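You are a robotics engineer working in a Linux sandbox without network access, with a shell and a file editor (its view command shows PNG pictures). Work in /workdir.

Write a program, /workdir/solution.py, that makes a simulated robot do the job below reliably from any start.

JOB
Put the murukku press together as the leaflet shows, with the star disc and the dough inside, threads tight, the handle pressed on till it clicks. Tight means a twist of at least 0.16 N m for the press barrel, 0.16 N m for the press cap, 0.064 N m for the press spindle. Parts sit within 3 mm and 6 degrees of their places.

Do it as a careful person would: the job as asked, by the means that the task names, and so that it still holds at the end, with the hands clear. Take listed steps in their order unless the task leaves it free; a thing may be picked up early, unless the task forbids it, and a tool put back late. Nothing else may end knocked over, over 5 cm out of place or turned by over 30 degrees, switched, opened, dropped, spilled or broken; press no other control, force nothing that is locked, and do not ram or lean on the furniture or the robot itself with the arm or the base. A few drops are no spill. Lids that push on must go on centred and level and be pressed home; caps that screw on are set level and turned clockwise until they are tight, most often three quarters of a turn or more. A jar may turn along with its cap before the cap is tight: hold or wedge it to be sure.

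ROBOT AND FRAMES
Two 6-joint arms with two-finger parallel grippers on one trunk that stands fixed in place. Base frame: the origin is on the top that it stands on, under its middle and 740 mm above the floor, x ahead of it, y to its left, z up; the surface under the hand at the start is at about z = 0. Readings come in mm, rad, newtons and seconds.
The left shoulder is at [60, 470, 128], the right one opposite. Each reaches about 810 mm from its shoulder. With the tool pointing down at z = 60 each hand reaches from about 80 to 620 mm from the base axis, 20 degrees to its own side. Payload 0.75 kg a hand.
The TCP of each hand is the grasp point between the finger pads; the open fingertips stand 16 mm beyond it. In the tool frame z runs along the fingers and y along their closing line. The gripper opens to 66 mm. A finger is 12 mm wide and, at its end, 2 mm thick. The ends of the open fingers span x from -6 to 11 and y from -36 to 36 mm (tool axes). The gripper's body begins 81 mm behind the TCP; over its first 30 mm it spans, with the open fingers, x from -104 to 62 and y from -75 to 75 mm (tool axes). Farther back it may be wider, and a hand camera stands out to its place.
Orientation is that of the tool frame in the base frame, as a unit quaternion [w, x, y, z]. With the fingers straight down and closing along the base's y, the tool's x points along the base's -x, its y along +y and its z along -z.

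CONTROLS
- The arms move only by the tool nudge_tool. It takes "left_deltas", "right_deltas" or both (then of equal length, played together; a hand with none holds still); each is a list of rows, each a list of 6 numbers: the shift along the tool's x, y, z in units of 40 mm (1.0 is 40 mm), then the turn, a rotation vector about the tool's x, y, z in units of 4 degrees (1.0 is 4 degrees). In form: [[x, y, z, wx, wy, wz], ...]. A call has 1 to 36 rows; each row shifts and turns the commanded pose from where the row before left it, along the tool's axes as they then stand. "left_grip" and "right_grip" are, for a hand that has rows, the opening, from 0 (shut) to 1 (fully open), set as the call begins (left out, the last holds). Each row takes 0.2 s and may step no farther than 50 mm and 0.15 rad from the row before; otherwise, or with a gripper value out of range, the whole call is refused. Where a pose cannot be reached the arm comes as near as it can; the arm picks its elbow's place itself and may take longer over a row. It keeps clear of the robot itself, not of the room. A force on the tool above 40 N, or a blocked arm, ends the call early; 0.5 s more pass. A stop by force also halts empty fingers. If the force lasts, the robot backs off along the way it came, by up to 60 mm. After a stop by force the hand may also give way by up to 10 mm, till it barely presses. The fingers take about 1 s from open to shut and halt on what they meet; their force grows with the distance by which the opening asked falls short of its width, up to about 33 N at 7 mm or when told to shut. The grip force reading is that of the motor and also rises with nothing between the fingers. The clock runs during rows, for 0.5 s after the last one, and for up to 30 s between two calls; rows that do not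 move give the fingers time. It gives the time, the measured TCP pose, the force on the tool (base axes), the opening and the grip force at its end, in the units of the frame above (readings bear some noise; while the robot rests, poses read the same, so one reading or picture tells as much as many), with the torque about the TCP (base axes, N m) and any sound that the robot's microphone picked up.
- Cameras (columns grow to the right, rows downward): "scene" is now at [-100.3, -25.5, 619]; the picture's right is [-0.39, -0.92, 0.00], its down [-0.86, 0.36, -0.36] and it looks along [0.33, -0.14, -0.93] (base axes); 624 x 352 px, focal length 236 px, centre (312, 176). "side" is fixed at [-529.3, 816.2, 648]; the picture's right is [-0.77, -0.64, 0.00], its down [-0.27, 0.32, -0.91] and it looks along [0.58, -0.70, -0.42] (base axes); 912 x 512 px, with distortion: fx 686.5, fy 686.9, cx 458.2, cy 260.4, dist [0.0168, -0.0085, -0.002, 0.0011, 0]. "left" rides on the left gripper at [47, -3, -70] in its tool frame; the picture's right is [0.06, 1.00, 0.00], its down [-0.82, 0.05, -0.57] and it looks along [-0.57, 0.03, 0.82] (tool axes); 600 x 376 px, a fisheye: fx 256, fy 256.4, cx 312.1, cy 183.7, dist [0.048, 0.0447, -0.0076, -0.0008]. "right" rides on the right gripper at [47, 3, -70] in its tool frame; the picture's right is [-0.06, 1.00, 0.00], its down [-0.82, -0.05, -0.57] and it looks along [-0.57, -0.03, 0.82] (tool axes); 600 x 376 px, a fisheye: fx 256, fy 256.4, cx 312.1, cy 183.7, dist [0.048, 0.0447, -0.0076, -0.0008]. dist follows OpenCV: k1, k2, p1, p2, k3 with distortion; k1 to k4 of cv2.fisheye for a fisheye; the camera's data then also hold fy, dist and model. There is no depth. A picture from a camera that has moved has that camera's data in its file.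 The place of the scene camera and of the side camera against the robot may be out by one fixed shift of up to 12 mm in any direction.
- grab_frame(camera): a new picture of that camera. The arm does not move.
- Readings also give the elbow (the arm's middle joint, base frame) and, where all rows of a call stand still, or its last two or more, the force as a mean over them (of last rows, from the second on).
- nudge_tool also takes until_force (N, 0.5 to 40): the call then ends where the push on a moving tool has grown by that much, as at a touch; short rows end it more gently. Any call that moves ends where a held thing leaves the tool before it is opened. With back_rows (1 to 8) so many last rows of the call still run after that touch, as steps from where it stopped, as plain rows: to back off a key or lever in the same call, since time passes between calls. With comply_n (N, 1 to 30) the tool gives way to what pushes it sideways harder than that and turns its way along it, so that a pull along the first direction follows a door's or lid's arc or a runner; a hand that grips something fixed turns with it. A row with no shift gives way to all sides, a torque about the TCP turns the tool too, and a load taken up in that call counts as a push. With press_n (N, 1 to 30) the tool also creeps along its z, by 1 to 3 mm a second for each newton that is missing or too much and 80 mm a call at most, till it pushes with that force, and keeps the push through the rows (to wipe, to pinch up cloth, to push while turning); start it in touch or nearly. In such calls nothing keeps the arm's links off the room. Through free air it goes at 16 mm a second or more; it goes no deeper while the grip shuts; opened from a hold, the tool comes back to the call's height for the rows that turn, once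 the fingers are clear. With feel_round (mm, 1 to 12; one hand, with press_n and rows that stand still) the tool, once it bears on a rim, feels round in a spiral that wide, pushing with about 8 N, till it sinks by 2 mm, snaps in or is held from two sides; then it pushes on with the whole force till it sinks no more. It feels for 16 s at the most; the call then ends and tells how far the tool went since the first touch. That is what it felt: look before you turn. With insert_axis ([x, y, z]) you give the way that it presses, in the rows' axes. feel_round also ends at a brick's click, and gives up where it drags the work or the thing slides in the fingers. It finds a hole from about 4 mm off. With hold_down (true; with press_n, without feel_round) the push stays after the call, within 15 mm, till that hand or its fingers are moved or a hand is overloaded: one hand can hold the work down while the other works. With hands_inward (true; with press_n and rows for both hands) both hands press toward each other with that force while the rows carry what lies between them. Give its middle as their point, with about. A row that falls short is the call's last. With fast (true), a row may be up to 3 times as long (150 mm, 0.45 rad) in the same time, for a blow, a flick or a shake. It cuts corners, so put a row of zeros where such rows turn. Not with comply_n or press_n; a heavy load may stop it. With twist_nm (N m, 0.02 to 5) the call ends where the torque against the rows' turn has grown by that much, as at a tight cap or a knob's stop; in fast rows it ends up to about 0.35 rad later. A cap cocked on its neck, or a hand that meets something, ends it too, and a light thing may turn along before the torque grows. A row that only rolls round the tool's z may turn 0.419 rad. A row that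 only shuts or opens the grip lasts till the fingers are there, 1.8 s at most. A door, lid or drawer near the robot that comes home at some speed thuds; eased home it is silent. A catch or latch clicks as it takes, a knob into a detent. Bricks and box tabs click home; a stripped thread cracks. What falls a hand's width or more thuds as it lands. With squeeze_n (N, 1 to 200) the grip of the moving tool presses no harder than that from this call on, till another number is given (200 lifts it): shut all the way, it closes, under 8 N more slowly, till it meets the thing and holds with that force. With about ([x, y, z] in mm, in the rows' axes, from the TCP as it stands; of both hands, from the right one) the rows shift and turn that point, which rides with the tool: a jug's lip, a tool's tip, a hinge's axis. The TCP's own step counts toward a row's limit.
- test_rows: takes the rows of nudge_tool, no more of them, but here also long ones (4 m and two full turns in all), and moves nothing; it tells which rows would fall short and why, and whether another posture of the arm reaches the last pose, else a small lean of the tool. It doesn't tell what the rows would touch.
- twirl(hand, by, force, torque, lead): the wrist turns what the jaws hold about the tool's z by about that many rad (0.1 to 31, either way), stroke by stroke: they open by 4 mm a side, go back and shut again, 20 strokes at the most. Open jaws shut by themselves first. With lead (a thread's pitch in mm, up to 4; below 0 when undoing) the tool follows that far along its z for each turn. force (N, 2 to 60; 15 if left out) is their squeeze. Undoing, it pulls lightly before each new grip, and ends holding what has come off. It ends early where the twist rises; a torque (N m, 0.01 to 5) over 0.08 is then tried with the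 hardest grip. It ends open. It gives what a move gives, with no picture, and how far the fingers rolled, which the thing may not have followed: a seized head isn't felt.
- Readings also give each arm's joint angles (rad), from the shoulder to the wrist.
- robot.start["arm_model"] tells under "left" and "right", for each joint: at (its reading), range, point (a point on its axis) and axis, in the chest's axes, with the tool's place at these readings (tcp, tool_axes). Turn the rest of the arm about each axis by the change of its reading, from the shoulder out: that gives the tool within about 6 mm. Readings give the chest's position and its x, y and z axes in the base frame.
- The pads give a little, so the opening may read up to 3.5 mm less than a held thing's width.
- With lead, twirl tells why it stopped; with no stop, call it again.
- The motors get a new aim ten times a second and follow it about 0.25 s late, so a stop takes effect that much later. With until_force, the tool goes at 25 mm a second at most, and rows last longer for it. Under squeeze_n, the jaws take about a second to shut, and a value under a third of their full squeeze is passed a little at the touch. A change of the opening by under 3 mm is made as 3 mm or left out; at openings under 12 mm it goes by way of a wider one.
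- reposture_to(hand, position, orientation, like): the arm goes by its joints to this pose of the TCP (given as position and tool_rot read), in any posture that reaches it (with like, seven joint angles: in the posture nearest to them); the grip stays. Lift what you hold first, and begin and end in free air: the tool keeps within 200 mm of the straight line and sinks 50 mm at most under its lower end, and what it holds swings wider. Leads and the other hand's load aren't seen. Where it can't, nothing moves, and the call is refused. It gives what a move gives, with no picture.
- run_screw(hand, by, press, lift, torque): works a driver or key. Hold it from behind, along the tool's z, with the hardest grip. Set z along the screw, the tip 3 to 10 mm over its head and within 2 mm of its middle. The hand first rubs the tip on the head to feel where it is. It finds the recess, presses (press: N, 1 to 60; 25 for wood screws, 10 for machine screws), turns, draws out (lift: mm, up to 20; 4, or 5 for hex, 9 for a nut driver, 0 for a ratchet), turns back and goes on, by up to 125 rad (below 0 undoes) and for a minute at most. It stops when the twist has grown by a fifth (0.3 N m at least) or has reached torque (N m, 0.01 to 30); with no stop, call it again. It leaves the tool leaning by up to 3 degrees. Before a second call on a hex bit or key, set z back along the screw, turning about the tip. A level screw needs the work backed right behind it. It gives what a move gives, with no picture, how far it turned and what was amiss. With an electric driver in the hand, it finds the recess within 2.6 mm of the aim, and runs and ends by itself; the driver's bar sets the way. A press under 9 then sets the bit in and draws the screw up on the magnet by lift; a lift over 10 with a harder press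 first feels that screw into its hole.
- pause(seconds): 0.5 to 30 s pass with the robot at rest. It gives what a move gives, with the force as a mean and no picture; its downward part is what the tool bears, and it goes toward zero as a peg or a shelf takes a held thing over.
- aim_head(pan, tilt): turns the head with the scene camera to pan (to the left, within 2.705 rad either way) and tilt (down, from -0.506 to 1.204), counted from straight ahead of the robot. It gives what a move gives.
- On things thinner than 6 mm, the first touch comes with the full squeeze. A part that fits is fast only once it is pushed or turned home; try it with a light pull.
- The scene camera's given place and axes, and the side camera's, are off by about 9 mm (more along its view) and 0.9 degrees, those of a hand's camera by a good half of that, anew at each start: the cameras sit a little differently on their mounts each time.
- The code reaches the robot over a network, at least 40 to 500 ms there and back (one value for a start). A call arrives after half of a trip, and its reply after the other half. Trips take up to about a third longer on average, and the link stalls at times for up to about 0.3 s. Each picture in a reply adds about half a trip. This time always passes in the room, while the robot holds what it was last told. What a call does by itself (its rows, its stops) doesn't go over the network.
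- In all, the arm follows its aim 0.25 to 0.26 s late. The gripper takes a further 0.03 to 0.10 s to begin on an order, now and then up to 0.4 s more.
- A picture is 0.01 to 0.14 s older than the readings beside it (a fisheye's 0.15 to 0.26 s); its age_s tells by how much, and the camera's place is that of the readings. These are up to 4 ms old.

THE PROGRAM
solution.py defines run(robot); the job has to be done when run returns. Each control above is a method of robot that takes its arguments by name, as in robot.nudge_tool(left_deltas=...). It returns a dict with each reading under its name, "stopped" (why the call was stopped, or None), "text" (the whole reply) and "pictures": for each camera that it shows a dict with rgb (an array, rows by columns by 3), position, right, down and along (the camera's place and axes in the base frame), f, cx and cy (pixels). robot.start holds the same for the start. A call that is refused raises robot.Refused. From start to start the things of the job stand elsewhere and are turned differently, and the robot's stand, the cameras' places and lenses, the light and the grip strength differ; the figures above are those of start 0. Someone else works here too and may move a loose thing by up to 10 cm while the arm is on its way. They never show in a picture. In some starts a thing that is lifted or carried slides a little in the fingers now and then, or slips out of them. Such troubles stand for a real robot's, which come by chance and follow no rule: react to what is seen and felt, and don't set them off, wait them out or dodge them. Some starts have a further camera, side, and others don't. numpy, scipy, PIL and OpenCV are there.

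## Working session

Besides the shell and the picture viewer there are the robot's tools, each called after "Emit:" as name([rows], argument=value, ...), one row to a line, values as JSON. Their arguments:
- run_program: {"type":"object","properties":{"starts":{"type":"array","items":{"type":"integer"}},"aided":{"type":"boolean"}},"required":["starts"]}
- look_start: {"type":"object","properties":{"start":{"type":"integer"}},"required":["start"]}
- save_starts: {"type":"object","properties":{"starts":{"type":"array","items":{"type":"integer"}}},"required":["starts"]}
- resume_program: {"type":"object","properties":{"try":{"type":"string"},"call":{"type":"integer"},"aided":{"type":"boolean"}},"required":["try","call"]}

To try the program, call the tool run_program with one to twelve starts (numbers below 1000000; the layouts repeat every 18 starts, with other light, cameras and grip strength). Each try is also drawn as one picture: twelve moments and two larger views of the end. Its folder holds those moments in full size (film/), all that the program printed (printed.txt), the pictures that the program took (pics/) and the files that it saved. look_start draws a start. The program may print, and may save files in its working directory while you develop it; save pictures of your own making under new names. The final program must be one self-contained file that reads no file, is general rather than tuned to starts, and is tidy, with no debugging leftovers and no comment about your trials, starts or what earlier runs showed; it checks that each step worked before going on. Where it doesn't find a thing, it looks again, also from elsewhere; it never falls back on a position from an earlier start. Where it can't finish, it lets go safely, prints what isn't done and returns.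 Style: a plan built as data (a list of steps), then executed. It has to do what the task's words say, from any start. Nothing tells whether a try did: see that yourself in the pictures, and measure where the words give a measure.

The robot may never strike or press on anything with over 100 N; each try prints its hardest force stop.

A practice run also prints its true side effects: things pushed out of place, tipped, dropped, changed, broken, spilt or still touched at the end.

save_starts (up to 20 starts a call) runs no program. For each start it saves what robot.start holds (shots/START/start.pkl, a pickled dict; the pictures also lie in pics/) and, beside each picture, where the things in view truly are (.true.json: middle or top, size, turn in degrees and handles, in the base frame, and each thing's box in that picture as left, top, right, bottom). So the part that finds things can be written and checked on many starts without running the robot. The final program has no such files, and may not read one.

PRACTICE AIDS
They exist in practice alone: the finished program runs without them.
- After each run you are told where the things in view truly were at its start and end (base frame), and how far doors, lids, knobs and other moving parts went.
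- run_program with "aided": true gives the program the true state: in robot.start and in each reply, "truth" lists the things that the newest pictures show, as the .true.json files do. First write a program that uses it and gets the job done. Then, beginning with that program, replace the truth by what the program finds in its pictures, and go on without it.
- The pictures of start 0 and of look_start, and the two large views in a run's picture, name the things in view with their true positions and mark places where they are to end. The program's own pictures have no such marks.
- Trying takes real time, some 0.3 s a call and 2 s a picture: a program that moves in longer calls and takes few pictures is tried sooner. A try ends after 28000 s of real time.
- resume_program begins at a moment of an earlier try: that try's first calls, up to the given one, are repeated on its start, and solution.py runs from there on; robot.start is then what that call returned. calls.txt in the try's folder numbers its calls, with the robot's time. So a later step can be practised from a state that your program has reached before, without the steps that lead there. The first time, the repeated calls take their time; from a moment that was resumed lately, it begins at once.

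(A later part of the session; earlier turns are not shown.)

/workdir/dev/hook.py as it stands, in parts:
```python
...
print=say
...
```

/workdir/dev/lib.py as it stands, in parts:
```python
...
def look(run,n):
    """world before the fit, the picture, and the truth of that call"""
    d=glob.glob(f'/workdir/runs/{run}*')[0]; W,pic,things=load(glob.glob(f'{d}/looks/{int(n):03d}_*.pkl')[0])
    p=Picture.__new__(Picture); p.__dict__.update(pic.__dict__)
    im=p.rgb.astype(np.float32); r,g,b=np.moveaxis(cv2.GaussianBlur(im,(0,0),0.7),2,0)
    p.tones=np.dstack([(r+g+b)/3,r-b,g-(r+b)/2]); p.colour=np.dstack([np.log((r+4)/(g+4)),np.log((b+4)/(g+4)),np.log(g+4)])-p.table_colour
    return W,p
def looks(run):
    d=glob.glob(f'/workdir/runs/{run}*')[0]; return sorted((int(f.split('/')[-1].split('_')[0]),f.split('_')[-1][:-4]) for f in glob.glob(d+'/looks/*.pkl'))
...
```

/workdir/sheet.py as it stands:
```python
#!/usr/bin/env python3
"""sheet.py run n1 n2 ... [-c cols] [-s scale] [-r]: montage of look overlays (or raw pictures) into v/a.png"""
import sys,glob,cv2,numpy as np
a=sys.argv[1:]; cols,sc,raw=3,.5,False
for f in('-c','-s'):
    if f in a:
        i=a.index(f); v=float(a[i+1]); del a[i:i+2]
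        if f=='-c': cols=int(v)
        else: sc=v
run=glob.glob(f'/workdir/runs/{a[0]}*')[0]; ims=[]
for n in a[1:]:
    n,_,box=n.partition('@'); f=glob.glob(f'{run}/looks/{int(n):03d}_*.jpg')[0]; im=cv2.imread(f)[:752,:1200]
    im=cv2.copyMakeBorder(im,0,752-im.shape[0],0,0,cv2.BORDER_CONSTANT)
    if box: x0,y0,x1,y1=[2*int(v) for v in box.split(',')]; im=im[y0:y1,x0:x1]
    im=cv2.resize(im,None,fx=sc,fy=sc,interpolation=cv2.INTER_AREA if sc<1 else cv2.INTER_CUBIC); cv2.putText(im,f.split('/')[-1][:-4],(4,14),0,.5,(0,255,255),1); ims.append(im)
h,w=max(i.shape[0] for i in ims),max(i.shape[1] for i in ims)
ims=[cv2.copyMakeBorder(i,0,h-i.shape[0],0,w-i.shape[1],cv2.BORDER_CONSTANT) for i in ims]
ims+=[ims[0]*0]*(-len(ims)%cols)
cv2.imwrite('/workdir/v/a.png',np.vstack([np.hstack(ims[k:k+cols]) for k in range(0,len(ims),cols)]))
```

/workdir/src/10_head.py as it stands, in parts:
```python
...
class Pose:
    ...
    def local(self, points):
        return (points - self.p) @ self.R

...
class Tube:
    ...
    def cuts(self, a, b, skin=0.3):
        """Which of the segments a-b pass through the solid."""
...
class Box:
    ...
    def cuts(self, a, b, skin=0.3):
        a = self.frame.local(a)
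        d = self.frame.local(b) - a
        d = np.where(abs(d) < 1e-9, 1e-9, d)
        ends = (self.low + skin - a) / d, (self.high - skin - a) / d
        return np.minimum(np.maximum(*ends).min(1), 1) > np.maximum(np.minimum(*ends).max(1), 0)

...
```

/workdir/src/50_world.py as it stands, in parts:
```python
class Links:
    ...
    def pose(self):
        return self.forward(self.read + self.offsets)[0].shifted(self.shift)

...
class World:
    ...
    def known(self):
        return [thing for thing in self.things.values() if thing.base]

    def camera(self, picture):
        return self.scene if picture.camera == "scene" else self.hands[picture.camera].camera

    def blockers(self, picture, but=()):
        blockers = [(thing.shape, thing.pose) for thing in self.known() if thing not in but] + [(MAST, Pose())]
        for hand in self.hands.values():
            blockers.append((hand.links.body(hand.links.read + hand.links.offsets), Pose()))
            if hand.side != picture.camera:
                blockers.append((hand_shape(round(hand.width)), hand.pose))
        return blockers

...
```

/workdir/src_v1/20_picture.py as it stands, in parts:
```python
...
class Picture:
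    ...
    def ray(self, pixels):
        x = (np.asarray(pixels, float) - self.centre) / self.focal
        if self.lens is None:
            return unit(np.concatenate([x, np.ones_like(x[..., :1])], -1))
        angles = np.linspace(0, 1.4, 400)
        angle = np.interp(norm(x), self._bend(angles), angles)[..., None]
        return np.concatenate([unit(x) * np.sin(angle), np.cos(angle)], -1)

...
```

View /workdir/v/a.png

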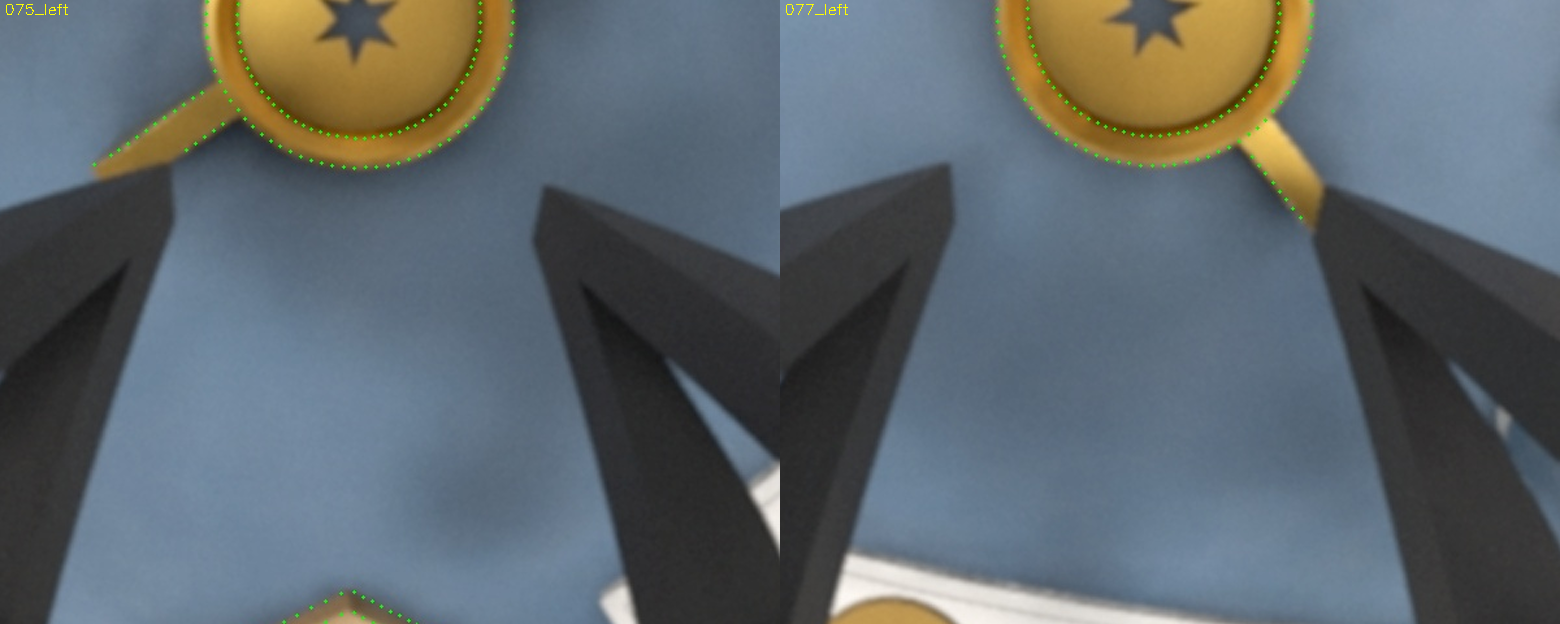

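```bash
cd /workdir && grep -n "LOOK\|>>>" runs/023_start2*/calls.log | sed -n '/STEP put the dough/,$p' | head -32 | cut -c1-300; ./sheet.py 023_start2 206 211 214 216 218 220 -c 3 -s 0.52
```

```text
212:>>> @191 STEP put the dough into the barrel t=370.5 cpu=32
213:   LOOK 192_scene d=0.0/0.0 discH:1.00 cap:0.89[-7.1,-0.8,-0.5] hand:0.93[-7.1,-2.2,-0.2] spinH:0.70 pist:0.88[-5.5,0.1,-1.1] MISS spin(m0.37,c0.8)!
219:   LOOK 198_left d=0.5/0.1 sauc:1.00 doug:0.79[-1.5,-2.0,-0.1] MISS spin(m0.51,c0.6)!
221:   LOOK 200_left d=0.4/0.1 doug:0.87[-1.6,-1.8,-0.1] sauc:1.00 MISS spin(m1.01,c0.5)
223:   LOOK 202_left d=0.3/0.0 doug:0.87[-1.5,-1.9,-0.1] sauc:1.00
227:   LOOK 206_left d=0.4/0.0 doug:0.94[-1.6,-1.9,-0.1] sauc:0.98
232:   LOOK 211_left d=0.2/0.1 doug:0.50[1.2,-5.4,-4.1]MOVED[-8,0,4][0,-4,0] sauc:1.00
233:>>> @211 fetch dough est[-223.7  124.2   19.1] t3.2 y102 turned=0.00 | doug@211 [283, 163] yaw-80 z23 t1 ring@211 [119, -34] yaw-112 z0 t0
234:   LOOK 212_scene d=0.2/0.0 discH:1.00 spinH:0.75 cap:0.88[-7.0,-0.9,-0.5] hand:0.93[-6.9,-2.1,-0.2] barr:0.77[-3.2,-1.3,-0.6] sauc:1.00 pist:0.88[-5.5,0.0,-1.1] ring:0.78[-3.0,-1.4,-0.1] MISS spin(m0.29,c0.8)! doug(m1.35,c0.4,f0.14)
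236:   LOOK 214_left d=1.0/0.3 doug:0.43[-8.7,-5.7,-5.6] barr:0.72[-5.3,-2.4,-0.6] spinH:0.94 discH:0.88 ring:0.57[-5.2,-2.5,-0.1] spin:0.91[-5.9,-2.8,-2.4]MOVED[-101,-45,-2][0,0,0]
238:   LOOK 216_left d=0.7/0.1 doug:0.44[-8.9,-5.4,-6.2] barr:0.84[-5.5,-2.1,-0.7] ring:0.68[-5.4,-2.3,-0.1] spinH:1.00 spin:0.95[-5.9,-2.9,-1.7] discH:0.78
240:   LOOK 218_left d=0.2/0.1 doug:0.45[-8.3,-5.2,-5.6] barr:0.75[-5.7,-1.8,-0.7] ring:0.71[-5.6,-1.9,-0.1] spinH:1.00 discH:0.84
241:>>> @218 bring dough est[  0.3   0.7 115.5] t0.2 y28 turned=0.00 | doug@218 [122, -31] yaw-155 z120 t3 ring@218 [119, -34] yaw-112 z0 t0
243:   LOOK 220_left d=0.1/0.1 doug:0.47[-9.1,-6.0,-5.9] barr:0.64[-5.5,-1.1,-0.6] ring:0.84[-5.5,-1.2,-0.0] spinH:1.00 discH:0.97
250:   LOOK 227_left d=0.2/0.1 spin:0.95[-6.4,-1.7,-0.3] spinH:0.98 MISS barr(m0.46,c1.0)! doug(m1.08,c0.6,f0.00)
252:   LOOK 229_left d=1.1/0.2 spin:0.92[-6.4,-1.3,0.2] spinH:0.88 hand:0.96[-6.9,-2.1,-0.2] pist:1.00[-5.4,0.0,-1.1] sauc:1.00 MISS barr(m0.56,c1.0)! doug(m1.12,c0.6,f0.27) ring(m1.10,c0.3,f0.34)
253:>>> @229 put the dough into the barrel: the dough does not sit in its place
254:   LOOK 230_scene d=0.0/0.0 discH:1.00 cap:0.85[-6.9,-0.8,-0.5] hand:0.95[-6.9,-2.1,-0.2] pist:0.88[-5.4,0.0,-1.1] spinH:0.69 spin:1.00[-6.1,-2.0,-0.4] sauc:1.00 doug:0.57[-1.1,5.1,-84.3]MOVED[-4,4,2][-5,-6,0] MISS barr(m0.69,c1.0)! ring(m0.74,c0.5)
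256:   LOOK 232_left d=0.2/0.1 spin:0.93[-6.1,-1.9,-0.2] spinH:0.83 hand:0.95[-6.9,-2.1,-0.2] pist:1.00[-5.4,0.0,-1.1] sauc:1.00 MISS barr(m0.48,c1.0)! doug(m1.06,c0.5,f0.15) ring(m0.55,c0.3)
258:   LOOK 234_left d=0.2/0.1 spinH:1.00 spin:0.96[-6.1,-2.0,-0.2] discH:1.00 MISS barr(m1.59,c1.0,f0.19)! doug(m1.39,c0.3,f0.25)
259:>>> @234 put the dough into the barrel: the dough does not sit in its place
260:   LOOK 235_scene d=0.1/0.0 discH:1.00 cap:0.88[-6.9,-0.9,-0.5] hand:0.95[-6.9,-2.1,-0.2] pist:0.88[-5.4,0.0,-1.1] spinH:0.90 spin:1.00[-6.0,-2.2,-0.4] ring:0.39[-10.8,-11.6,0.0]
262:   LOOK 237_left d=0.1/0.0 spinH:0.96 spin:0.97[-6.1,-2.2,-0.4] discH:1.00 MISS barr(m0.93,c1.0,f0.16)! doug(m1.38,c0.3,f0.18)
264:   LOOK 239_left d=0.9/0.2 spin:0.95[-6.1,-2.1,-0.3] spinH:1.00 hand:0.96[-6.9,-2.1,-0.2] ring:0.37[-8.1,-9.8,0.0] pist:1.00[-5.4,0.0,-1.1] sauc:1.00 MISS barr(m1.26,c1.0,f0.21)! doug(m1.38,c0.6,f0.34)
265:>>> @239 put the dough into the barrel: the dough does not sit in its place
266:   LOOK 240_scene d=0.0/0.0 discH:1.00 cap:0.88[-7.0,-0.8,-0.5] hand:0.95[-6.9,-2.1,-0.2] barr:0.47[-7.9,-9.4,-0.5] pist:0.87[-5.4,0.1,-1.2] spinH:0.70 spin:1.00[-6.0,-2.3,-0.4] sauc:1.00 doug:0.46[0.6,-7.8,1.5] MISS ring(m0.74,c0.5)
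268:   LOOK 242_left d=0.4/0.0 spin:0.91[-6.0,-2.3,-0.4] spinH:1.00 pist:1.00[-5.4,0.1,-1.2] hand:1.00[-6.9,-2.1,-0.2] sauc:1.00 MISS barr(m0.85,c1.0,f0.21) doug(m1.42,c0.6,f0.32) ring(m0.72,c0.3)
270:   LOOK 244_left d=0.6/0.1 spinH:0.98 discH:1.00 MISS barr(m1.38,c1.0,f0.15) doug(m1.38,c0.3,f0.30)
271:>>> @244 put the dough into the barrel: the dough does not sit in its place
272:   LOOK 245_scene d=0.1/0.0 discH:1.00 cap:0.85[-7.0,-0.8,-0.5] hand:0.95[-6.9,-2.1,-0.2] pist:0.89[-5.4,0.1,-1.2] spinH:0.83 spin:0.94[-6.0,-2.3,-0.5] MISS ring(m0.75,c0.4)
274:   LOOK 247_left d=0.4/0.0 spinH:0.98 discH:1.00 MISS barr(m1.06,c1.0,f0.13) doug(m1.36,c0.3,f0.22)
276:   LOOK 249_left d=0.9/0.1 spin:0.92[-6.0,-2.3,-0.4] spinH:1.00 pist:0.99[-5.4,0.1,-1.2] ring:0.39[-7.8,-9.3,0.0] hand:1.00[-6.9,-2.1,-0.2] sauc:1.00 MISS barr(m1.44,c1.0,f0.20) doug(m1.33,c0.6,f0.32)
```

View /workdir/v/a.png

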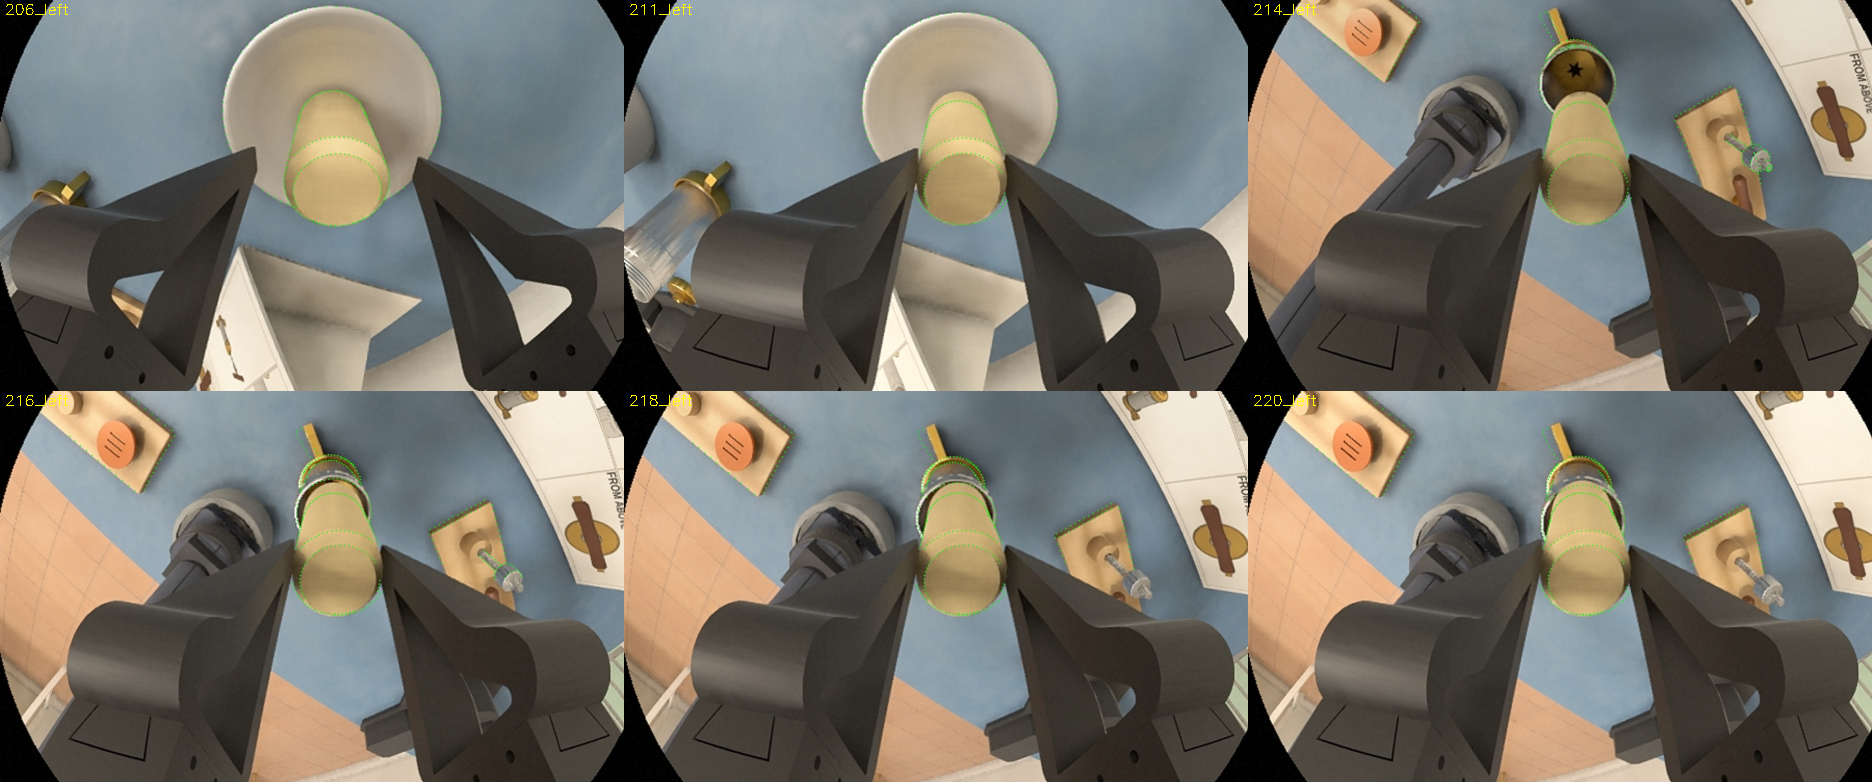

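```bash
cd /workdir && ./sheet.py 023_start2 206@260,70,400,230 211@260,70,400,230 214@260,40,400,230 220@260,40,400,230 -c 4 -s 1.6; sed -n '/STEP put the dough/,$p' runs/023_start2*/calls.log | sed -n 14,40p | cut -c1-220
```

```text
204 nudge {left: 5} t=395.5 p=[286.3,166.0,74.4] f=[-1.0,-0.6,-1.2] t=[-0.01,-0.01,0.02] w=61.9 g=0.0 
205 nudge {left: 5} t=397.1 p=[288.2,165.0,74.4] f=[0.9,-0.2,-0.7] t=[0.01,0.05,-0.02] w=61.9 g=0.1 
   LOOK 206_left d=0.4/0.0 doug:0.94[-1.6,-1.9,-0.1] sauc:0.98
207 nudge {left: 5} t=399.0 p=[287.2,165.4,75.7] f=[-0.2,0.2,-0.6] t=[0.01,-0.04,-0.03] w=61.9 g=0.0 
208 nudge {left: 1, left_grip: 0.0, squeeze_n: 4} t=402.1 p=[286.7,164.6,75.6] f=[-0.7,0.4,0.3] t=[-0.09,0.06,0.0] w=33.6 g=8.7 
209 nudge {left: 2} t=403.1 p=[287.1,163.9,75.8] f=[1.0,-1.9,0.1] t=[0.07,0.03,-0.01] w=32.8 g=4.9 
210 nudge {left: 8} t=405.3 p=[285.9,165.1,93.6] f=[0.1,-0.2,-1.1] t=[-0.02,-0.01,0.02] w=32.8 g=4.0 
   LOOK 211_left d=0.2/0.1 doug:0.50[1.2,-5.4,-4.1]MOVED[-8,0,4][0,-4,0] sauc:1.00
>>> @211 fetch dough est[-223.7  124.2   19.1] t3.2 y102 turned=0.00 | doug@211 [283, 163] yaw-80 z23 t1 ring@211 [119, -34] yaw-112 z0 t0
   LOOK 212_scene d=0.2/0.0 discH:1.00 spinH:0.75 cap:0.88[-7.0,-0.9,-0.5] hand:0.93[-6.9,-2.1,-0.2] barr:0.77[-3.2,-1.3,-0.6] sauc:1.00 pist:0.88[-5.5,0.0,-1.1] ring:0.78[-3.0,-1.4,-0.1] MISS spin(m0.29,c0.8)! doug(m1.3
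213 nudge {left: 27} t=412.6 p=[108.3,-53.2,206.5] f=[0.4,-4.9,0.6] t=[0.04,-0.01,-0.01] w=32.8 g=5.0 
   LOOK 214_left d=1.0/0.3 doug:0.43[-8.7,-5.7,-5.6] barr:0.72[-5.3,-2.4,-0.6] spinH:0.94 discH:0.88 ring:0.57[-5.2,-2.5,-0.1] spin:0.91[-5.9,-2.8,-2.4]MOVED[-101,-45,-2][0,0,0]
215 nudge {left: 8} t=415.6 p=[123.0,-32.9,199.7] f=[0.0,-1.8,-1.1] t=[-0.03,-0.02,0.03] w=32.8 g=4.0 
   LOOK 216_left d=0.7/0.1 doug:0.44[-8.9,-5.4,-6.2] barr:0.84[-5.5,-2.1,-0.7] ring:0.68[-5.4,-2.3,-0.1] spinH:1.00 spin:0.95[-5.9,-2.9,-1.7] discH:0.78
217 nudge {left: 7} t=418.1 p=[124.4,-32.5,191.0] f=[0.4,-4.1,0.4] t=[0.0,-0.03,0.01] w=32.8 g=4.5 
   LOOK 218_left d=0.2/0.1 doug:0.45[-8.3,-5.2,-5.6] barr:0.75[-5.7,-1.8,-0.7] ring:0.71[-5.6,-1.9,-0.1] spinH:1.00 discH:0.84
>>> @218 bring dough est[  0.3   0.7 115.5] t0.2 y28 turned=0.00 | doug@218 [122, -31] yaw-155 z120 t3 ring@218 [119, -34] yaw-112 z0 t0
219 nudge {left: 7} t=420.6 p=[123.7,-31.0,180.8] f=[0.0,-6.5,1.5] t=[0.05,-0.06,-0.02] w=32.8 g=4.7 
   LOOK 220_left d=0.1/0.1 doug:0.47[-9.1,-6.0,-5.9] barr:0.64[-5.5,-1.1,-0.6] ring:0.84[-5.5,-1.2,-0.0] spinH:1.00 discH:0.97
221 nudge {left: 14} t=425.0 p=[122.1,-29.4,143.7] f=[-0.8,2.3,5.4] t=[-0.03,-0.04,-0.06] w=36.5 g=5.9 
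222 nudge {left: 5} t=426.6 p=[122.4,-29.3,142.3] f=[0.0,0.6,-0.7] t=[-0.01,0.02,-0.01] w=35.3 g=1.3 
223 nudge {left: 1, left_grip: 0.67, squeeze_n: 200} t=427.6 p=[122.1,-29.7,140.5] f=[-0.4,-1.4,0.2] t=[0.0,-0.01,-0.04] w=44.3 g=0.0 
224 nudge {left: 2} t=428.5 p=[122.1,-29.7,140.5] f=[0.6,-0.4,0.5] t=[-0.01,-0.02,-0.05] w=44.3 g=0.1 
225 nudge {left: 15} t=432.3 p=[121.0,-28.1,224.7] f=[-0.8,5.1,-2.2] t=[-0.04,0.03,0.02] w=44.3 g=0.0 
226 nudge {left: 8} t=434.6 p=[102.9,-52.6,154.6] f=[-1.2,3.2,-1.3] t=[-0.02,0.0,-0.03] w=44.3 g=0.0 
   LOOK 227_left d=0.2/0.1 spin:0.95[-6.4,-1.7,-0.3] spinH:0.98 MISS barr(m0.46,c1.0)! doug(m1.08,c0.6,f0.00)
228 nudge {left: 21} t=440.2 p=[134.9,-54.6,155.1] f=[-0.6,2.6,-0.4] t=[0.01,0.03,0.0] w=44.3 g=0.8 
```

View /workdir/v/a.png

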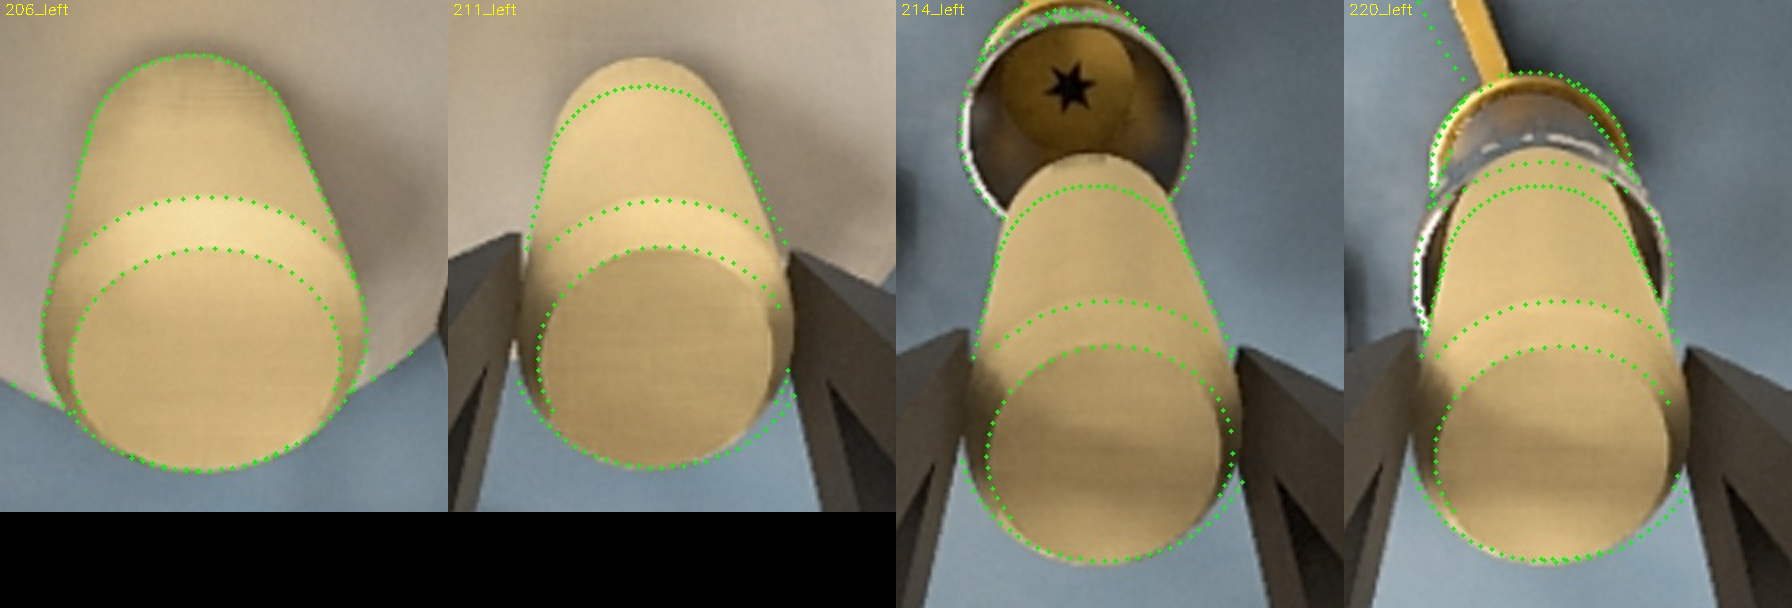

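```bash
cd /workdir && grep "LOOK\|>>>" runs/023_start2*/calls.log | head -22 | cut -c1-280; ls runs/023_start2; ./sheet.py 023_start2 0 -c 1 -s 1.2
```

```text
>>> @0 STEP find the parts t=0 cpu=1
   LOOK 000_scene d=2.7/0.3 discH:1.00 spinH:0.97 ring:0.90[0.5,-4.4,0.0] cap:0.84[-2.2,-5.0,-0.0] hand:0.95[-1.5,-6.6,-0.0] barr:0.75[0.0,-3.8,-0.5] pist:0.93[-1.9,-3.3,-0.5] sauc:1.00 disc:1.00[0.8,-0.1,-0.5] doug:0.93[5.7,-2.6,0.0] spin:0.88[-0.1,-6.7,-0.6]
   LOOK 002_left d=4.0/2.9 spinH:0.98 disc:1.00[-2.8,-1.5,-0.6] doug:0.87[1.7,-3.7,0.0]MOVED[-4,-1,0][0,0,0] ring:0.98[-2.7,-5.4,-0.1] sauc:0.98MOVED[-4,-1,0][0,0,0] spin:0.92[-2.6,-7.6,-0.7] discH:0.64MOVED[-4,-3,0][0,0,0] hand:0.91[-3.5,-7.5,-0.0]
   LOOK 004_right d=10.5/3.5 hand:0.95[-5.4,-2.1,-0.1]MOVED[-2,5,0][0,0,0] ring:0.86[-4.9,-0.1,0.1]MOVED[-2,5,0][0,0,0] spinH:1.00MOVED[-3,6,0][0,0,0] spin:0.87[-5.1,-1.7,-0.5]MOVED[-3,6,0][0,0,0] sauc:1.00MOVED[-3,4,0][0,0,0] pist:0.98[-5.9,-0.4,-0.6]MOVED[-1,5,0][0,0,0] doug:0.
   LOOK 005_scene d=0.3/0.0 discH:1.00 spinH:0.78 ring:0.90[-4.7,-0.1,0.1] cap:0.90[-5.8,-1.3,-0.1] hand:0.95[-5.3,-2.1,-0.1] barr:0.74[-5.2,-0.5,-0.5] sauc:1.00 disc:1.00[-4.4,2.7,-0.6] pist:0.88[-5.9,-0.3,-0.6] doug:0.93[-1.2,0.9,0.1] spin:0.92[-5.0,-1.8,-0.5]
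   LOOK 007_right d=3.1/0.2 ring:0.83[-5.6,-0.7,0.2] barr:0.74[-4.9,-0.7,-0.4] doug:0.89[-2.4,-0.9,0.0] discH:0.75 pist:0.95[-5.8,-0.5,-0.7] disc:0.93[-4.2,1.6,-0.5] sauc:1.00 spin:0.65[-6.4,-2.1,-0.5] spinH:1.00
   LOOK 010_left d=2.1/0.2 spinH:1.00 ring:0.97[-5.4,-0.6,0.2] doug:0.89[-2.3,-0.8,-0.0] cap:0.82[-7.1,-0.8,-0.2] spin:0.79[-6.3,-2.0,-0.6] sauc:1.00 discH:0.92 hand:0.95[-6.8,-1.9,-0.1] disc:0.96[-4.0,1.6,-0.5]
>>> @10 STEP stand the ring where both hands reach it t=26.1 cpu=8
   LOOK 011_scene d=0.2/0.0 discH:1.00 spinH:0.78 ring:0.90[-5.4,-0.6,0.2] cap:0.86[-7.1,-0.9,-0.2] hand:0.94[-6.8,-2.0,-0.1] barr:0.76[-4.8,-0.6,-0.4] disc:1.00[-3.9,1.6,-0.5] pist:0.88[-5.8,-0.2,-0.7] spin:0.92[-6.3,-2.1,-0.5] sauc:1.00 doug:0.85[-2.2,-0.8,-0.0]
   LOOK 016_right d=0.4/0.0 barr:0.81[-4.6,-0.9,-0.3] ring:0.94[-5.4,-0.6,0.3] pist:0.97[-5.4,-0.1,-0.8] doug:0.89[-2.5,-1.1,-0.1] sauc:1.00 discH:0.38 disc:1.00[-3.8,1.2,-0.5]
   LOOK 018_right d=0.2/0.1 doug:0.98[-2.4,-1.2,-0.1] sauc:1.00 MISS ring(m0.70,c0.8)!
>>> @18 stand the ring where both hands reach it: the ring is not where it was
   LOOK 019_scene d=0.2/0.0 discH:1.00 cap:0.85[-6.9,-0.6,-0.1] hand:0.95[-6.7,-1.7,-0.1] barr:0.52[-4.6,-0.9,-0.3] sauc:1.00 disc:1.00[-3.8,1.2,-0.5] pist:0.85[-5.4,-0.1,-0.9] doug:0.96[-2.4,-1.1,-0.1] spinH:0.58 ring:0.97[-5.3,-0.9,0.0]MOVED[-7,-54,0][0,0,180]
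   LOOK 020_scene d=0.1/0.0 discH:1.00 cap:0.83[-6.9,-0.7,-0.1] hand:0.95[-6.7,-1.7,-0.1] barr:0.55[-4.6,-0.8,-0.3] sauc:1.00 disc:1.00[-3.7,1.2,-0.5] pist:0.88[-5.5,-0.1,-0.9] doug:0.93[-2.3,-1.1,-0.1] spinH:0.58 ring:0.97[-5.2,-1.0,0.0]
   LOOK 024_right d=0.3/0.1 ring:0.93[-5.5,-0.6,0.3] barr:0.84[-4.5,-0.9,-0.2] spin:0.82[-6.3,-1.8,-0.7] sauc:0.98 pist:0.97[-5.3,-0.0,-0.9] doug:0.91[-2.4,-1.2,-0.1] discH:0.52 disc:1.00[-3.6,1.1,-0.5] spinH:0.87
   LOOK 026_right d=1.1/0.2 ring:0.87[-5.1,-0.8,0.4] sauc:1.00 disc:0.88[-3.6,1.2,-0.5] spinH:1.00 doug:0.96[-2.4,-1.1,-0.1] discH:0.82
   LOOK 028_right d=0.2/0.1 ring:0.85[-5.1,-0.9,0.4] sauc:1.00 spinH:0.97
   LOOK 030_right d=0.1/0.0 ring:0.77[-5.1,-0.5,0.4] sauc:1.00
   LOOK 034_right d=0.2/0.1 ring:0.78[-5.8,-1.2,0.6] spinH:0.98 sauc:1.00
>>> @34 fetch ring est[0. 0. 0.] t0.3 y0 turned=0.00 | ring@34 [127, -120] yaw-95 z10 t0
   LOOK 036_right d=0.5/0.1 ring:0.79[-5.4,-0.9,-0.0] sauc:1.00
   LOOK 045_right d=0.5/0.2 ring:0.86[-5.0,-0.5,0.0] sauc:1.00
calls.log
calls.pkl
calls.txt
film
film.png
looks
pics
printed.txt
solution.py
state_0.pkl
state_10.pkl
state_125.pkl
state_191.pkl
state_45.pkl
state_90.pkl
```

View /workdir/v/a.png

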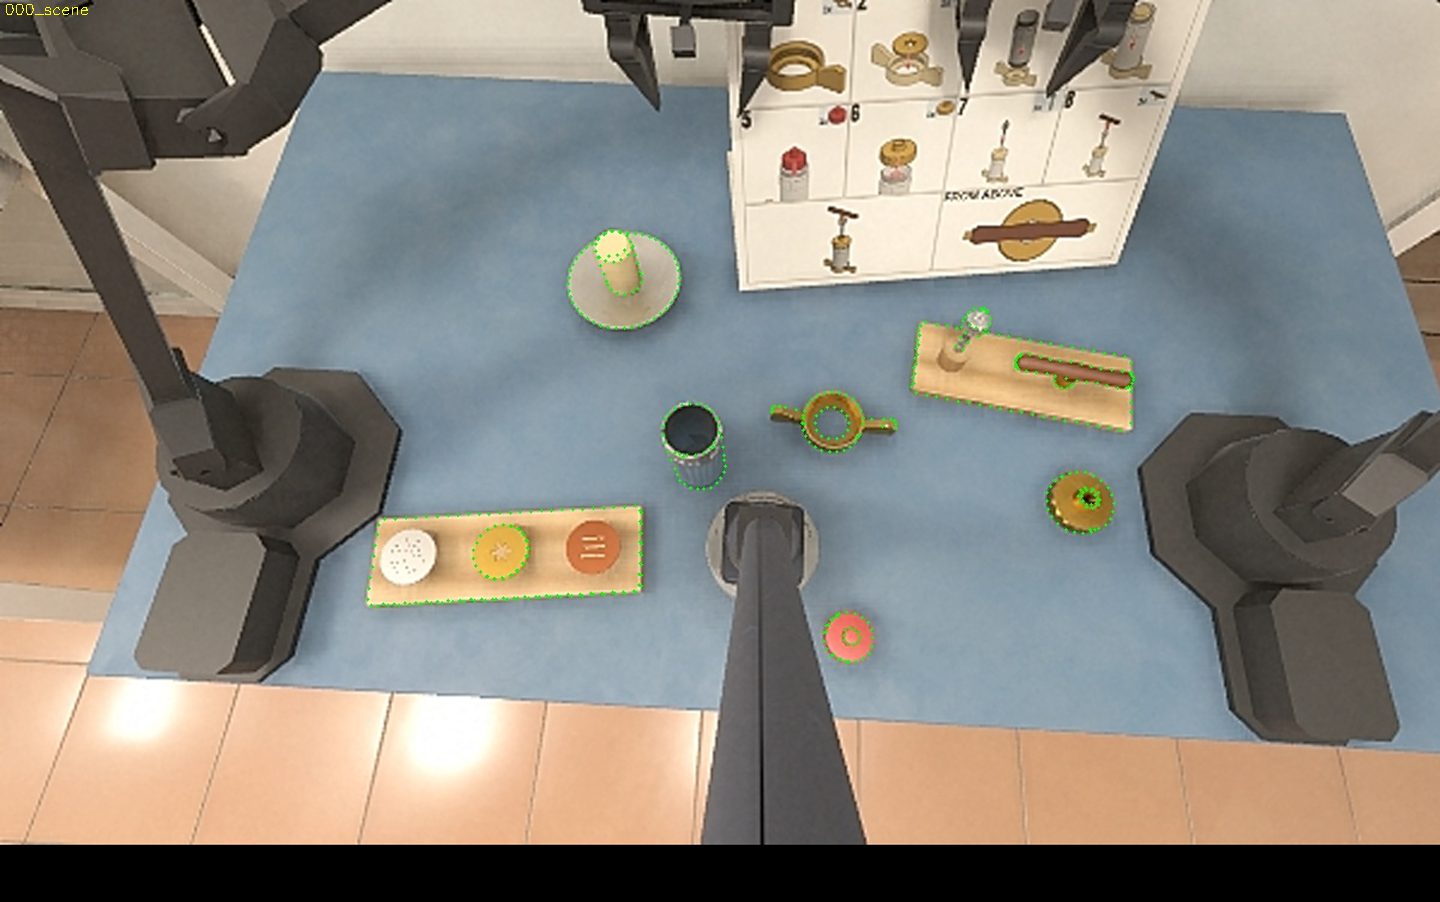

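```bash
cd /workdir && grep "LOOK" runs/023_start2*/calls.log | grep -o "LOOK [0-9a-z_]*\| spin[:(][^ ]*" | tr '\n' ' ' | sed 's/LOOK/\n/g' | grep spin | sed -n 8,40p; cat runs/023_start2/printed.txt | tail -5 | cut -c1-400
```

```text
 024_right  spin:0.82[-6.3,-1.8,-0.7] 
 063_scene  spin:0.92[-5.9,-2.2,-0.6] 
 091_scene  spin:1.00[-6.0,-2.4,-0.7] 
 107_scene  spin:0.92[-6.0,-2.4,-0.6] 
 109_left  spin:0.88[-6.0,-2.4,-0.5] 
 112_left  spin:0.93[-6.0,-2.3,-0.5] 
 116_left  spin:0.89[-5.9,-2.3,-0.5] 
 121_left  spin:0.89[-5.9,-2.3,-0.4] 
 192_scene  spin(m0.37,c0.8)! 
 198_left  spin(m0.51,c0.6)! 
 200_left  spin(m1.01,c0.5) 
 212_scene  spin(m0.29,c0.8)! 
 214_left  spin:0.91[-5.9,-2.8,-2.4]MOVED[-101,-45,-2][0,0,0] 
 216_left  spin:0.95[-5.9,-2.9,-1.7] 
 227_left  spin:0.95[-6.4,-1.7,-0.3] 
 229_left  spin:0.92[-6.4,-1.3,0.2] 
 230_scene  spin:1.00[-6.1,-2.0,-0.4] 
 232_left  spin:0.93[-6.1,-1.9,-0.2] 
 234_left  spin:0.96[-6.1,-2.0,-0.2] 
 235_scene  spin:1.00[-6.0,-2.2,-0.4] 
 237_left  spin:0.97[-6.1,-2.2,-0.4] 
 239_left  spin:0.95[-6.1,-2.1,-0.3] 
 240_scene  spin:1.00[-6.0,-2.3,-0.4] 
 242_left  spin:0.91[-6.0,-2.3,-0.4] 
 245_scene  spin:0.94[-6.0,-2.3,-0.5] 
 249_left  spin:0.92[-6.0,-2.3,-0.4] 
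 250_scene  spin:1.00[-6.0,-2.4,-0.5] 
 252_left  spin:0.95[-6.0,-2.4,-0.4] 
 255_scene  spin:0.94[-6.0,-2.4,-0.4] 
@239 put the dough into the barrel: the dough does not sit in its place
@244 put the dough into the barrel: the dough does not sit in its place
@249 put the dough into the barrel: the dough does not sit in its place
@254 put the dough into the barrel: the dough does not sit in its place
@256 Not done: put the dough into the barrel; put the piston onto the dough; set the cap onto the barrel; tighten the cap; set the spindle into the cap; tighten the spindle; set the handle onto the spindle; press the handle on till it clicks; take the hands away
```

```bash
cd /workdir && grep "LOOK\|>>>" runs/023_start2*/calls.log | sed -n '/LOOK 121/,/LOOK 192/p' | cut -c1-260
```

```text
   LOOK 121_left d=0.2/0.0 barr:0.82[-4.4,-1.1,-0.4] cap:0.80[-6.8,-0.7,-0.4] spin:0.89[-5.9,-2.3,-0.4] hand:1.00[-6.7,-2.0,-0.2] spinH:0.98 ring:0.89[-3.5,-2.2,-0.0]
>>> @125 STEP tighten the barrel t=204.8 cpu=29
>>> @125 set_on barrel est[ 0.  0. 11.] t0.1 y108 turned=0.00 | barr@125 [126, -33] yaw-69 z11 t0 ring@125 [126, -33] yaw-94 z0 t0
   LOOK 129_left d=1.4/0.3 barr:0.85[-3.7,-1.4,-0.7] ring:0.91[-3.6,-1.5,-0.0] cap:0.87[-6.8,-0.7,-0.4]
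   LOOK 134_left d=0.6/0.1 ring:0.87[-3.6,-1.2,-0.0] cap:0.90[-6.8,-0.7,-0.4]
   LOOK 141_right d=1.6/0.3 barr:0.62[-3.8,-1.4,-0.8] cap:0.70[-6.9,-0.9,-0.4] ring:0.85[-3.8,-1.5,-0.1]
>>> @147 grip_in_press barrel est[ 0.   0.  10.7] t0.1 y108 turned=0.00 | barr@147 [127, -34] yaw-69 z11 t0 ring@147 [127, -34] yaw-94 z0 t0
>>> @150 stroke barrel est[ 3.4 -3.3  8.6] t1.0 y136 turned=5.79 | barr@150 [124, -36] yaw-41 z10 t1 ring@150 [124, -37] yaw-99 z0 t1
   LOOK 155_left d=0.4/0.1 ring:0.92[-4.4,0.1,-0.0]MOVED[-3,-2,0][0,0,-5] cap:0.75[-6.9,-0.9,-0.4]
   LOOK 161_right d=1.1/0.5 barr:0.59[-4.3,-0.3,-0.5] cap:0.68[-7.2,-0.8,-0.5] ring:0.78[-4.3,-0.4,-0.1] spinH:1.00
>>> @167 grip_in_press barrel est[-0.1  0.1  9. ] t0.3 y136 turned=5.79 | barr@167 [123, -37] yaw-41 z9 t0 ring@167 [123, -37] yaw-99 z0 t0
>>> @170 stroke barrel est[-0.1 -0.6  5.6] t0.3 y164 turned=11.58 | barr@170 [122, -36] yaw-11 z8 t0 ring@170 [122, -36] yaw-101 z0 t0
   LOOK 175_left d=0.3/0.1 ring:0.95[-4.1,-0.6,-0.1]
   LOOK 179_right d=0.8/0.2 barr:0.65[-4.5,-1.6,-0.2] cap:0.71[-7.1,-0.8,-0.5] ring:0.83[-4.4,-1.7,-0.0]
>>> @184 grip_in_press barrel est[0.1 0.1 7.3] t0.3 y164 turned=11.58 | barr@184 [122, -36] yaw-11 z8 t0 ring@184 [122, -36] yaw-101 z0 t0
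>>> @187 stroke barrel est[-0.5 -6.6  6.9] t1.1 y87 turned=12.92 | barr@187 [118, -34] yaw-87 z7 t0 ring@187 [119, -34] yaw-112 z0 t0
>>> @191 STEP put the dough into the barrel t=370.5 cpu=32
   LOOK 192_scene d=0.0/0.0 discH:1.00 cap:0.89[-7.1,-0.8,-0.5] hand:0.93[-7.1,-2.2,-0.2] spinH:0.70 pist:0.88[-5.5,0.1,-1.1] MISS spin(m0.37,c0.8)!
```

```bash
cd /workdir && cat > /tmp/a.py <<'E'
exec(open('/workdir/dev/lib.py').read())
for n,c in looks('023_start2'):
    if 115<n<220:
        W,p=look('023_start2',n); print(n,c,W['spindle'].pose.p,W['spindle'].missed,W['spindle holder'].pose.p,W['handle'].pose.p)
E
python3 /tmp/a.py; grep -n "LOOK 1[2-8]" runs/023_start2*/calls.log | cut -c1-400 | head
```

```text
116 left [ 200.2 -188.5   12. ] False [ 189.  -262.5    0.5] [ 182.3 -302.    11.8]
121 left [ 200.2 -188.5   12. ] False [ 189.  -262.5    0.6] [ 182.3 -302.    11.8]
129 left [ 200.3 -188.5   12.1] False [ 189.  -262.5    0.6] [ 182.3 -302.    11.8]
134 left [ 200.2 -188.5   12.1] False [ 189.  -262.5    0.6] [ 182.3 -302.    11.8]
141 right [ 200.2 -188.5   12.1] False [ 189.  -262.4    0.6] [ 182.3 -301.9   11.8]
155 left [ 200.1 -188.7   12.1] False [ 188.9 -262.6    0.6] [ 182.2 -302.1   11.8]
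161 right [ 200.1 -188.7   12.1] False [ 188.9 -262.6    0.6] [ 182.2 -302.2   11.8]
175 left [ 199.9 -188.7   12.1] False [ 188.7 -262.7    0.6] [ 181.9 -302.2   11.8]
179 right [ 199.9 -188.7   12.1] False [ 188.7 -262.7    0.6] [ 181.9 -302.2   11.8]
192 scene [ 199.9 -188.7   12.1] False [ 188.7 -262.7    0.6] [ 182.  -302.2   11.8]
198 left [ 199.9 -188.7   12.1] True [ 188.7 -262.7    0.6] [ 181.9 -302.2   11.8]
200 left [ 200.  -188.7   12.1] True [ 188.7 -262.7    0.6] [ 182.  -302.2   11.8]
202 left [ 300.8 -143.4   12. ] False [ 188.7 -262.7    0.6] [ 182.  -302.2   11.8]
206 left [ 300.8 -143.4   12. ] False [ 188.7 -262.7    0.6] [ 182.  -302.2   11.8]
211 left [ 300.8 -143.5   12. ] False [ 188.7 -262.7    0.6] [ 182.  -302.2   11.8]
212 scene [ 300.8 -143.4   12. ] False [ 188.8 -262.7    0.6] [ 182.1 -302.1   11.8]
214 left [ 300.8 -143.4   12. ] True [ 188.8 -262.7    0.6] [ 182.1 -302.1   11.8]
216 left [ 200.1 -188.8   10.1] False [ 188.8 -262.6    0.6] [ 182.1 -302.1   11.8]
218 left [ 200.  -188.9   10.8] False [ 188.8 -262.7    0.6] [ 182.1 -302.1   11.8]
133:   LOOK 121_left d=0.2/0.0 barr:0.82[-4.4,-1.1,-0.4] cap:0.80[-6.8,-0.7,-0.4] spin:0.89[-5.9,-2.3,-0.4] hand:1.00[-6.7,-2.0,-0.2] spinH:0.98 ring:0.89[-3.5,-2.2,-0.0]
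143:   LOOK 129_left d=1.4/0.3 barr:0.85[-3.7,-1.4,-0.7] ring:0.91[-3.6,-1.5,-0.0] cap:0.87[-6.8,-0.7,-0.4]
148:   LOOK 134_left d=0.6/0.1 ring:0.87[-3.6,-1.2,-0.0] cap:0.90[-6.8,-0.7,-0.4]
155:   LOOK 141_right d=1.6/0.3 barr:0.62[-3.8,-1.4,-0.8] cap:0.70[-6.9,-0.9,-0.4] ring:0.85[-3.8,-1.5,-0.1]
171:   LOOK 155_left d=0.4/0.1 ring:0.92[-4.4,0.1,-0.0]MOVED[-3,-2,0][0,0,-5] cap:0.75[-6.9,-0.9,-0.4]
177:   LOOK 161_right d=1.1/0.5 barr:0.59[-4.3,-0.3,-0.5] cap:0.68[-7.2,-0.8,-0.5] ring:0.78[-4.3,-0.4,-0.1] spinH:1.00
193:   LOOK 175_left d=0.3/0.1 ring:0.95[-4.1,-0.6,-0.1]
197:   LOOK 179_right d=0.8/0.2 barr:0.65[-4.5,-1.6,-0.2] cap:0.71[-7.1,-0.8,-0.5] ring:0.83[-4.4,-1.7,-0.0]
```

```bash
cd /workdir && ./sheet.py 023_start2 107@330,100,520,230 192@330,100,520,230 200@0,0,600,376 -c 3 -s 1.2 && python3 - <<'E'
import cv2
im=cv2.imread('/workdir/v/a.png'); print(im.shape)
import numpy as np
w=im.shape[1]//3
a=im[:320,:460]; b=im[:320,w:w+460]; c=cv2.resize(im[:,2*w:],None,fx=.5,fy=.5,interpolation=cv2.INTER_AREA)
H=max(320,c.shape[0]); pad=lambda i: cv2.copyMakeBorder(i,0,H-i.shape[0],0,0,0)
cv2.imwrite('/workdir/v/a.png',np.hstack([pad(a),pad(b),pad(c)]))
E
```

```text
(902, 4320, 3)
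```

View /workdir/v/a.png

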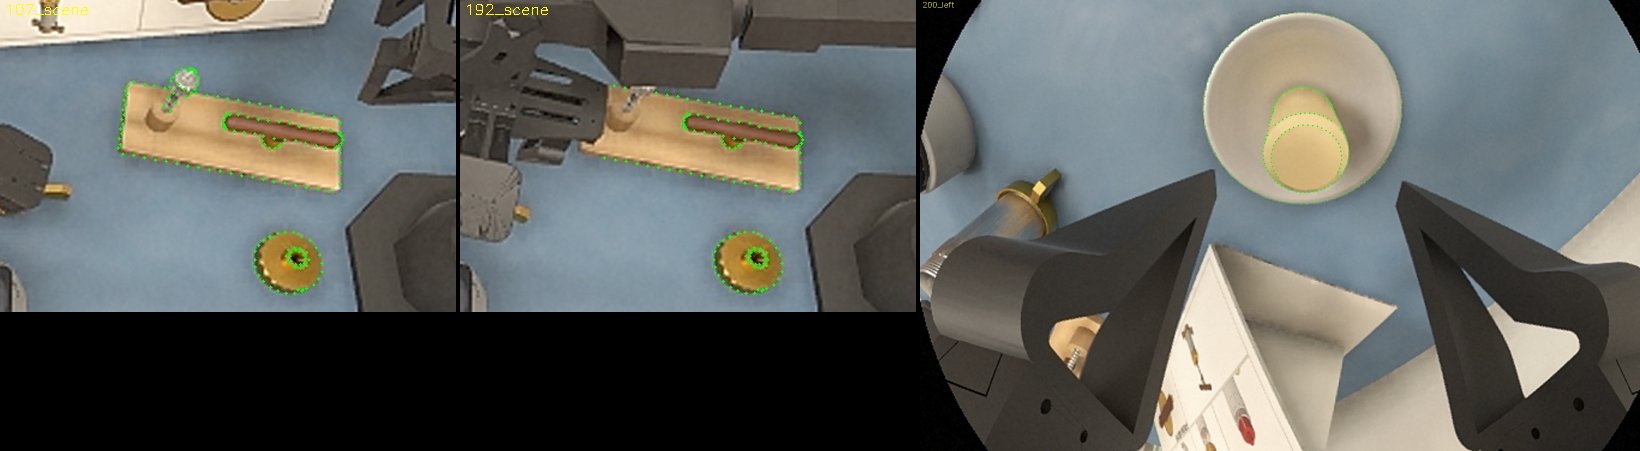

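```bash
cd /workdir && cat > dev/t_occ.py <<'E'
exec(open('/workdir/dev/lib.py').read())
ims=[]
for run,n in [('023_start2',192),('023_start2',107),('023_start2',212),('023_start0',83)]:
    W,p=look(run,n); cam=W.camera(p).pose
    px=np.stack(np.meshgrid(np.arange(p.width),np.arange(p.height)),-1).reshape(-1,2)
    r=p.ray(px)@cam.R.T; far=cam.p+r*(-cam.p[2]/np.minimum(r[:,2],-.1))[:,None]
    m=np.zeros(len(px),bool)
    for s,at in W.blockers(p,but=W.known()):
        m|=s.cuts(at.local(far),at.local(cam.p[None]))
    im=cv2.resize((255*(p.rgb[...,::-1]/255.)**.7).astype(np.uint8),None,fx=1.5,fy=1.5)
    c,_=cv2.findContours(cv2.resize(m.reshape(p.height,p.width).astype(np.uint8),None,fx=1.5,fy=1.5),cv2.RETR_LIST,cv2.CHAIN_APPROX_NONE)
    cv2.drawContours(im,c,-1,(0,255,0),1); ims.append(im)
cv2.imwrite('/workdir/v/a.png',np.vstack([np.hstack(ims[:2]),np.hstack(ims[2:])]))
E
python3 dev/t_occ.py
```

```text
(no output)
```

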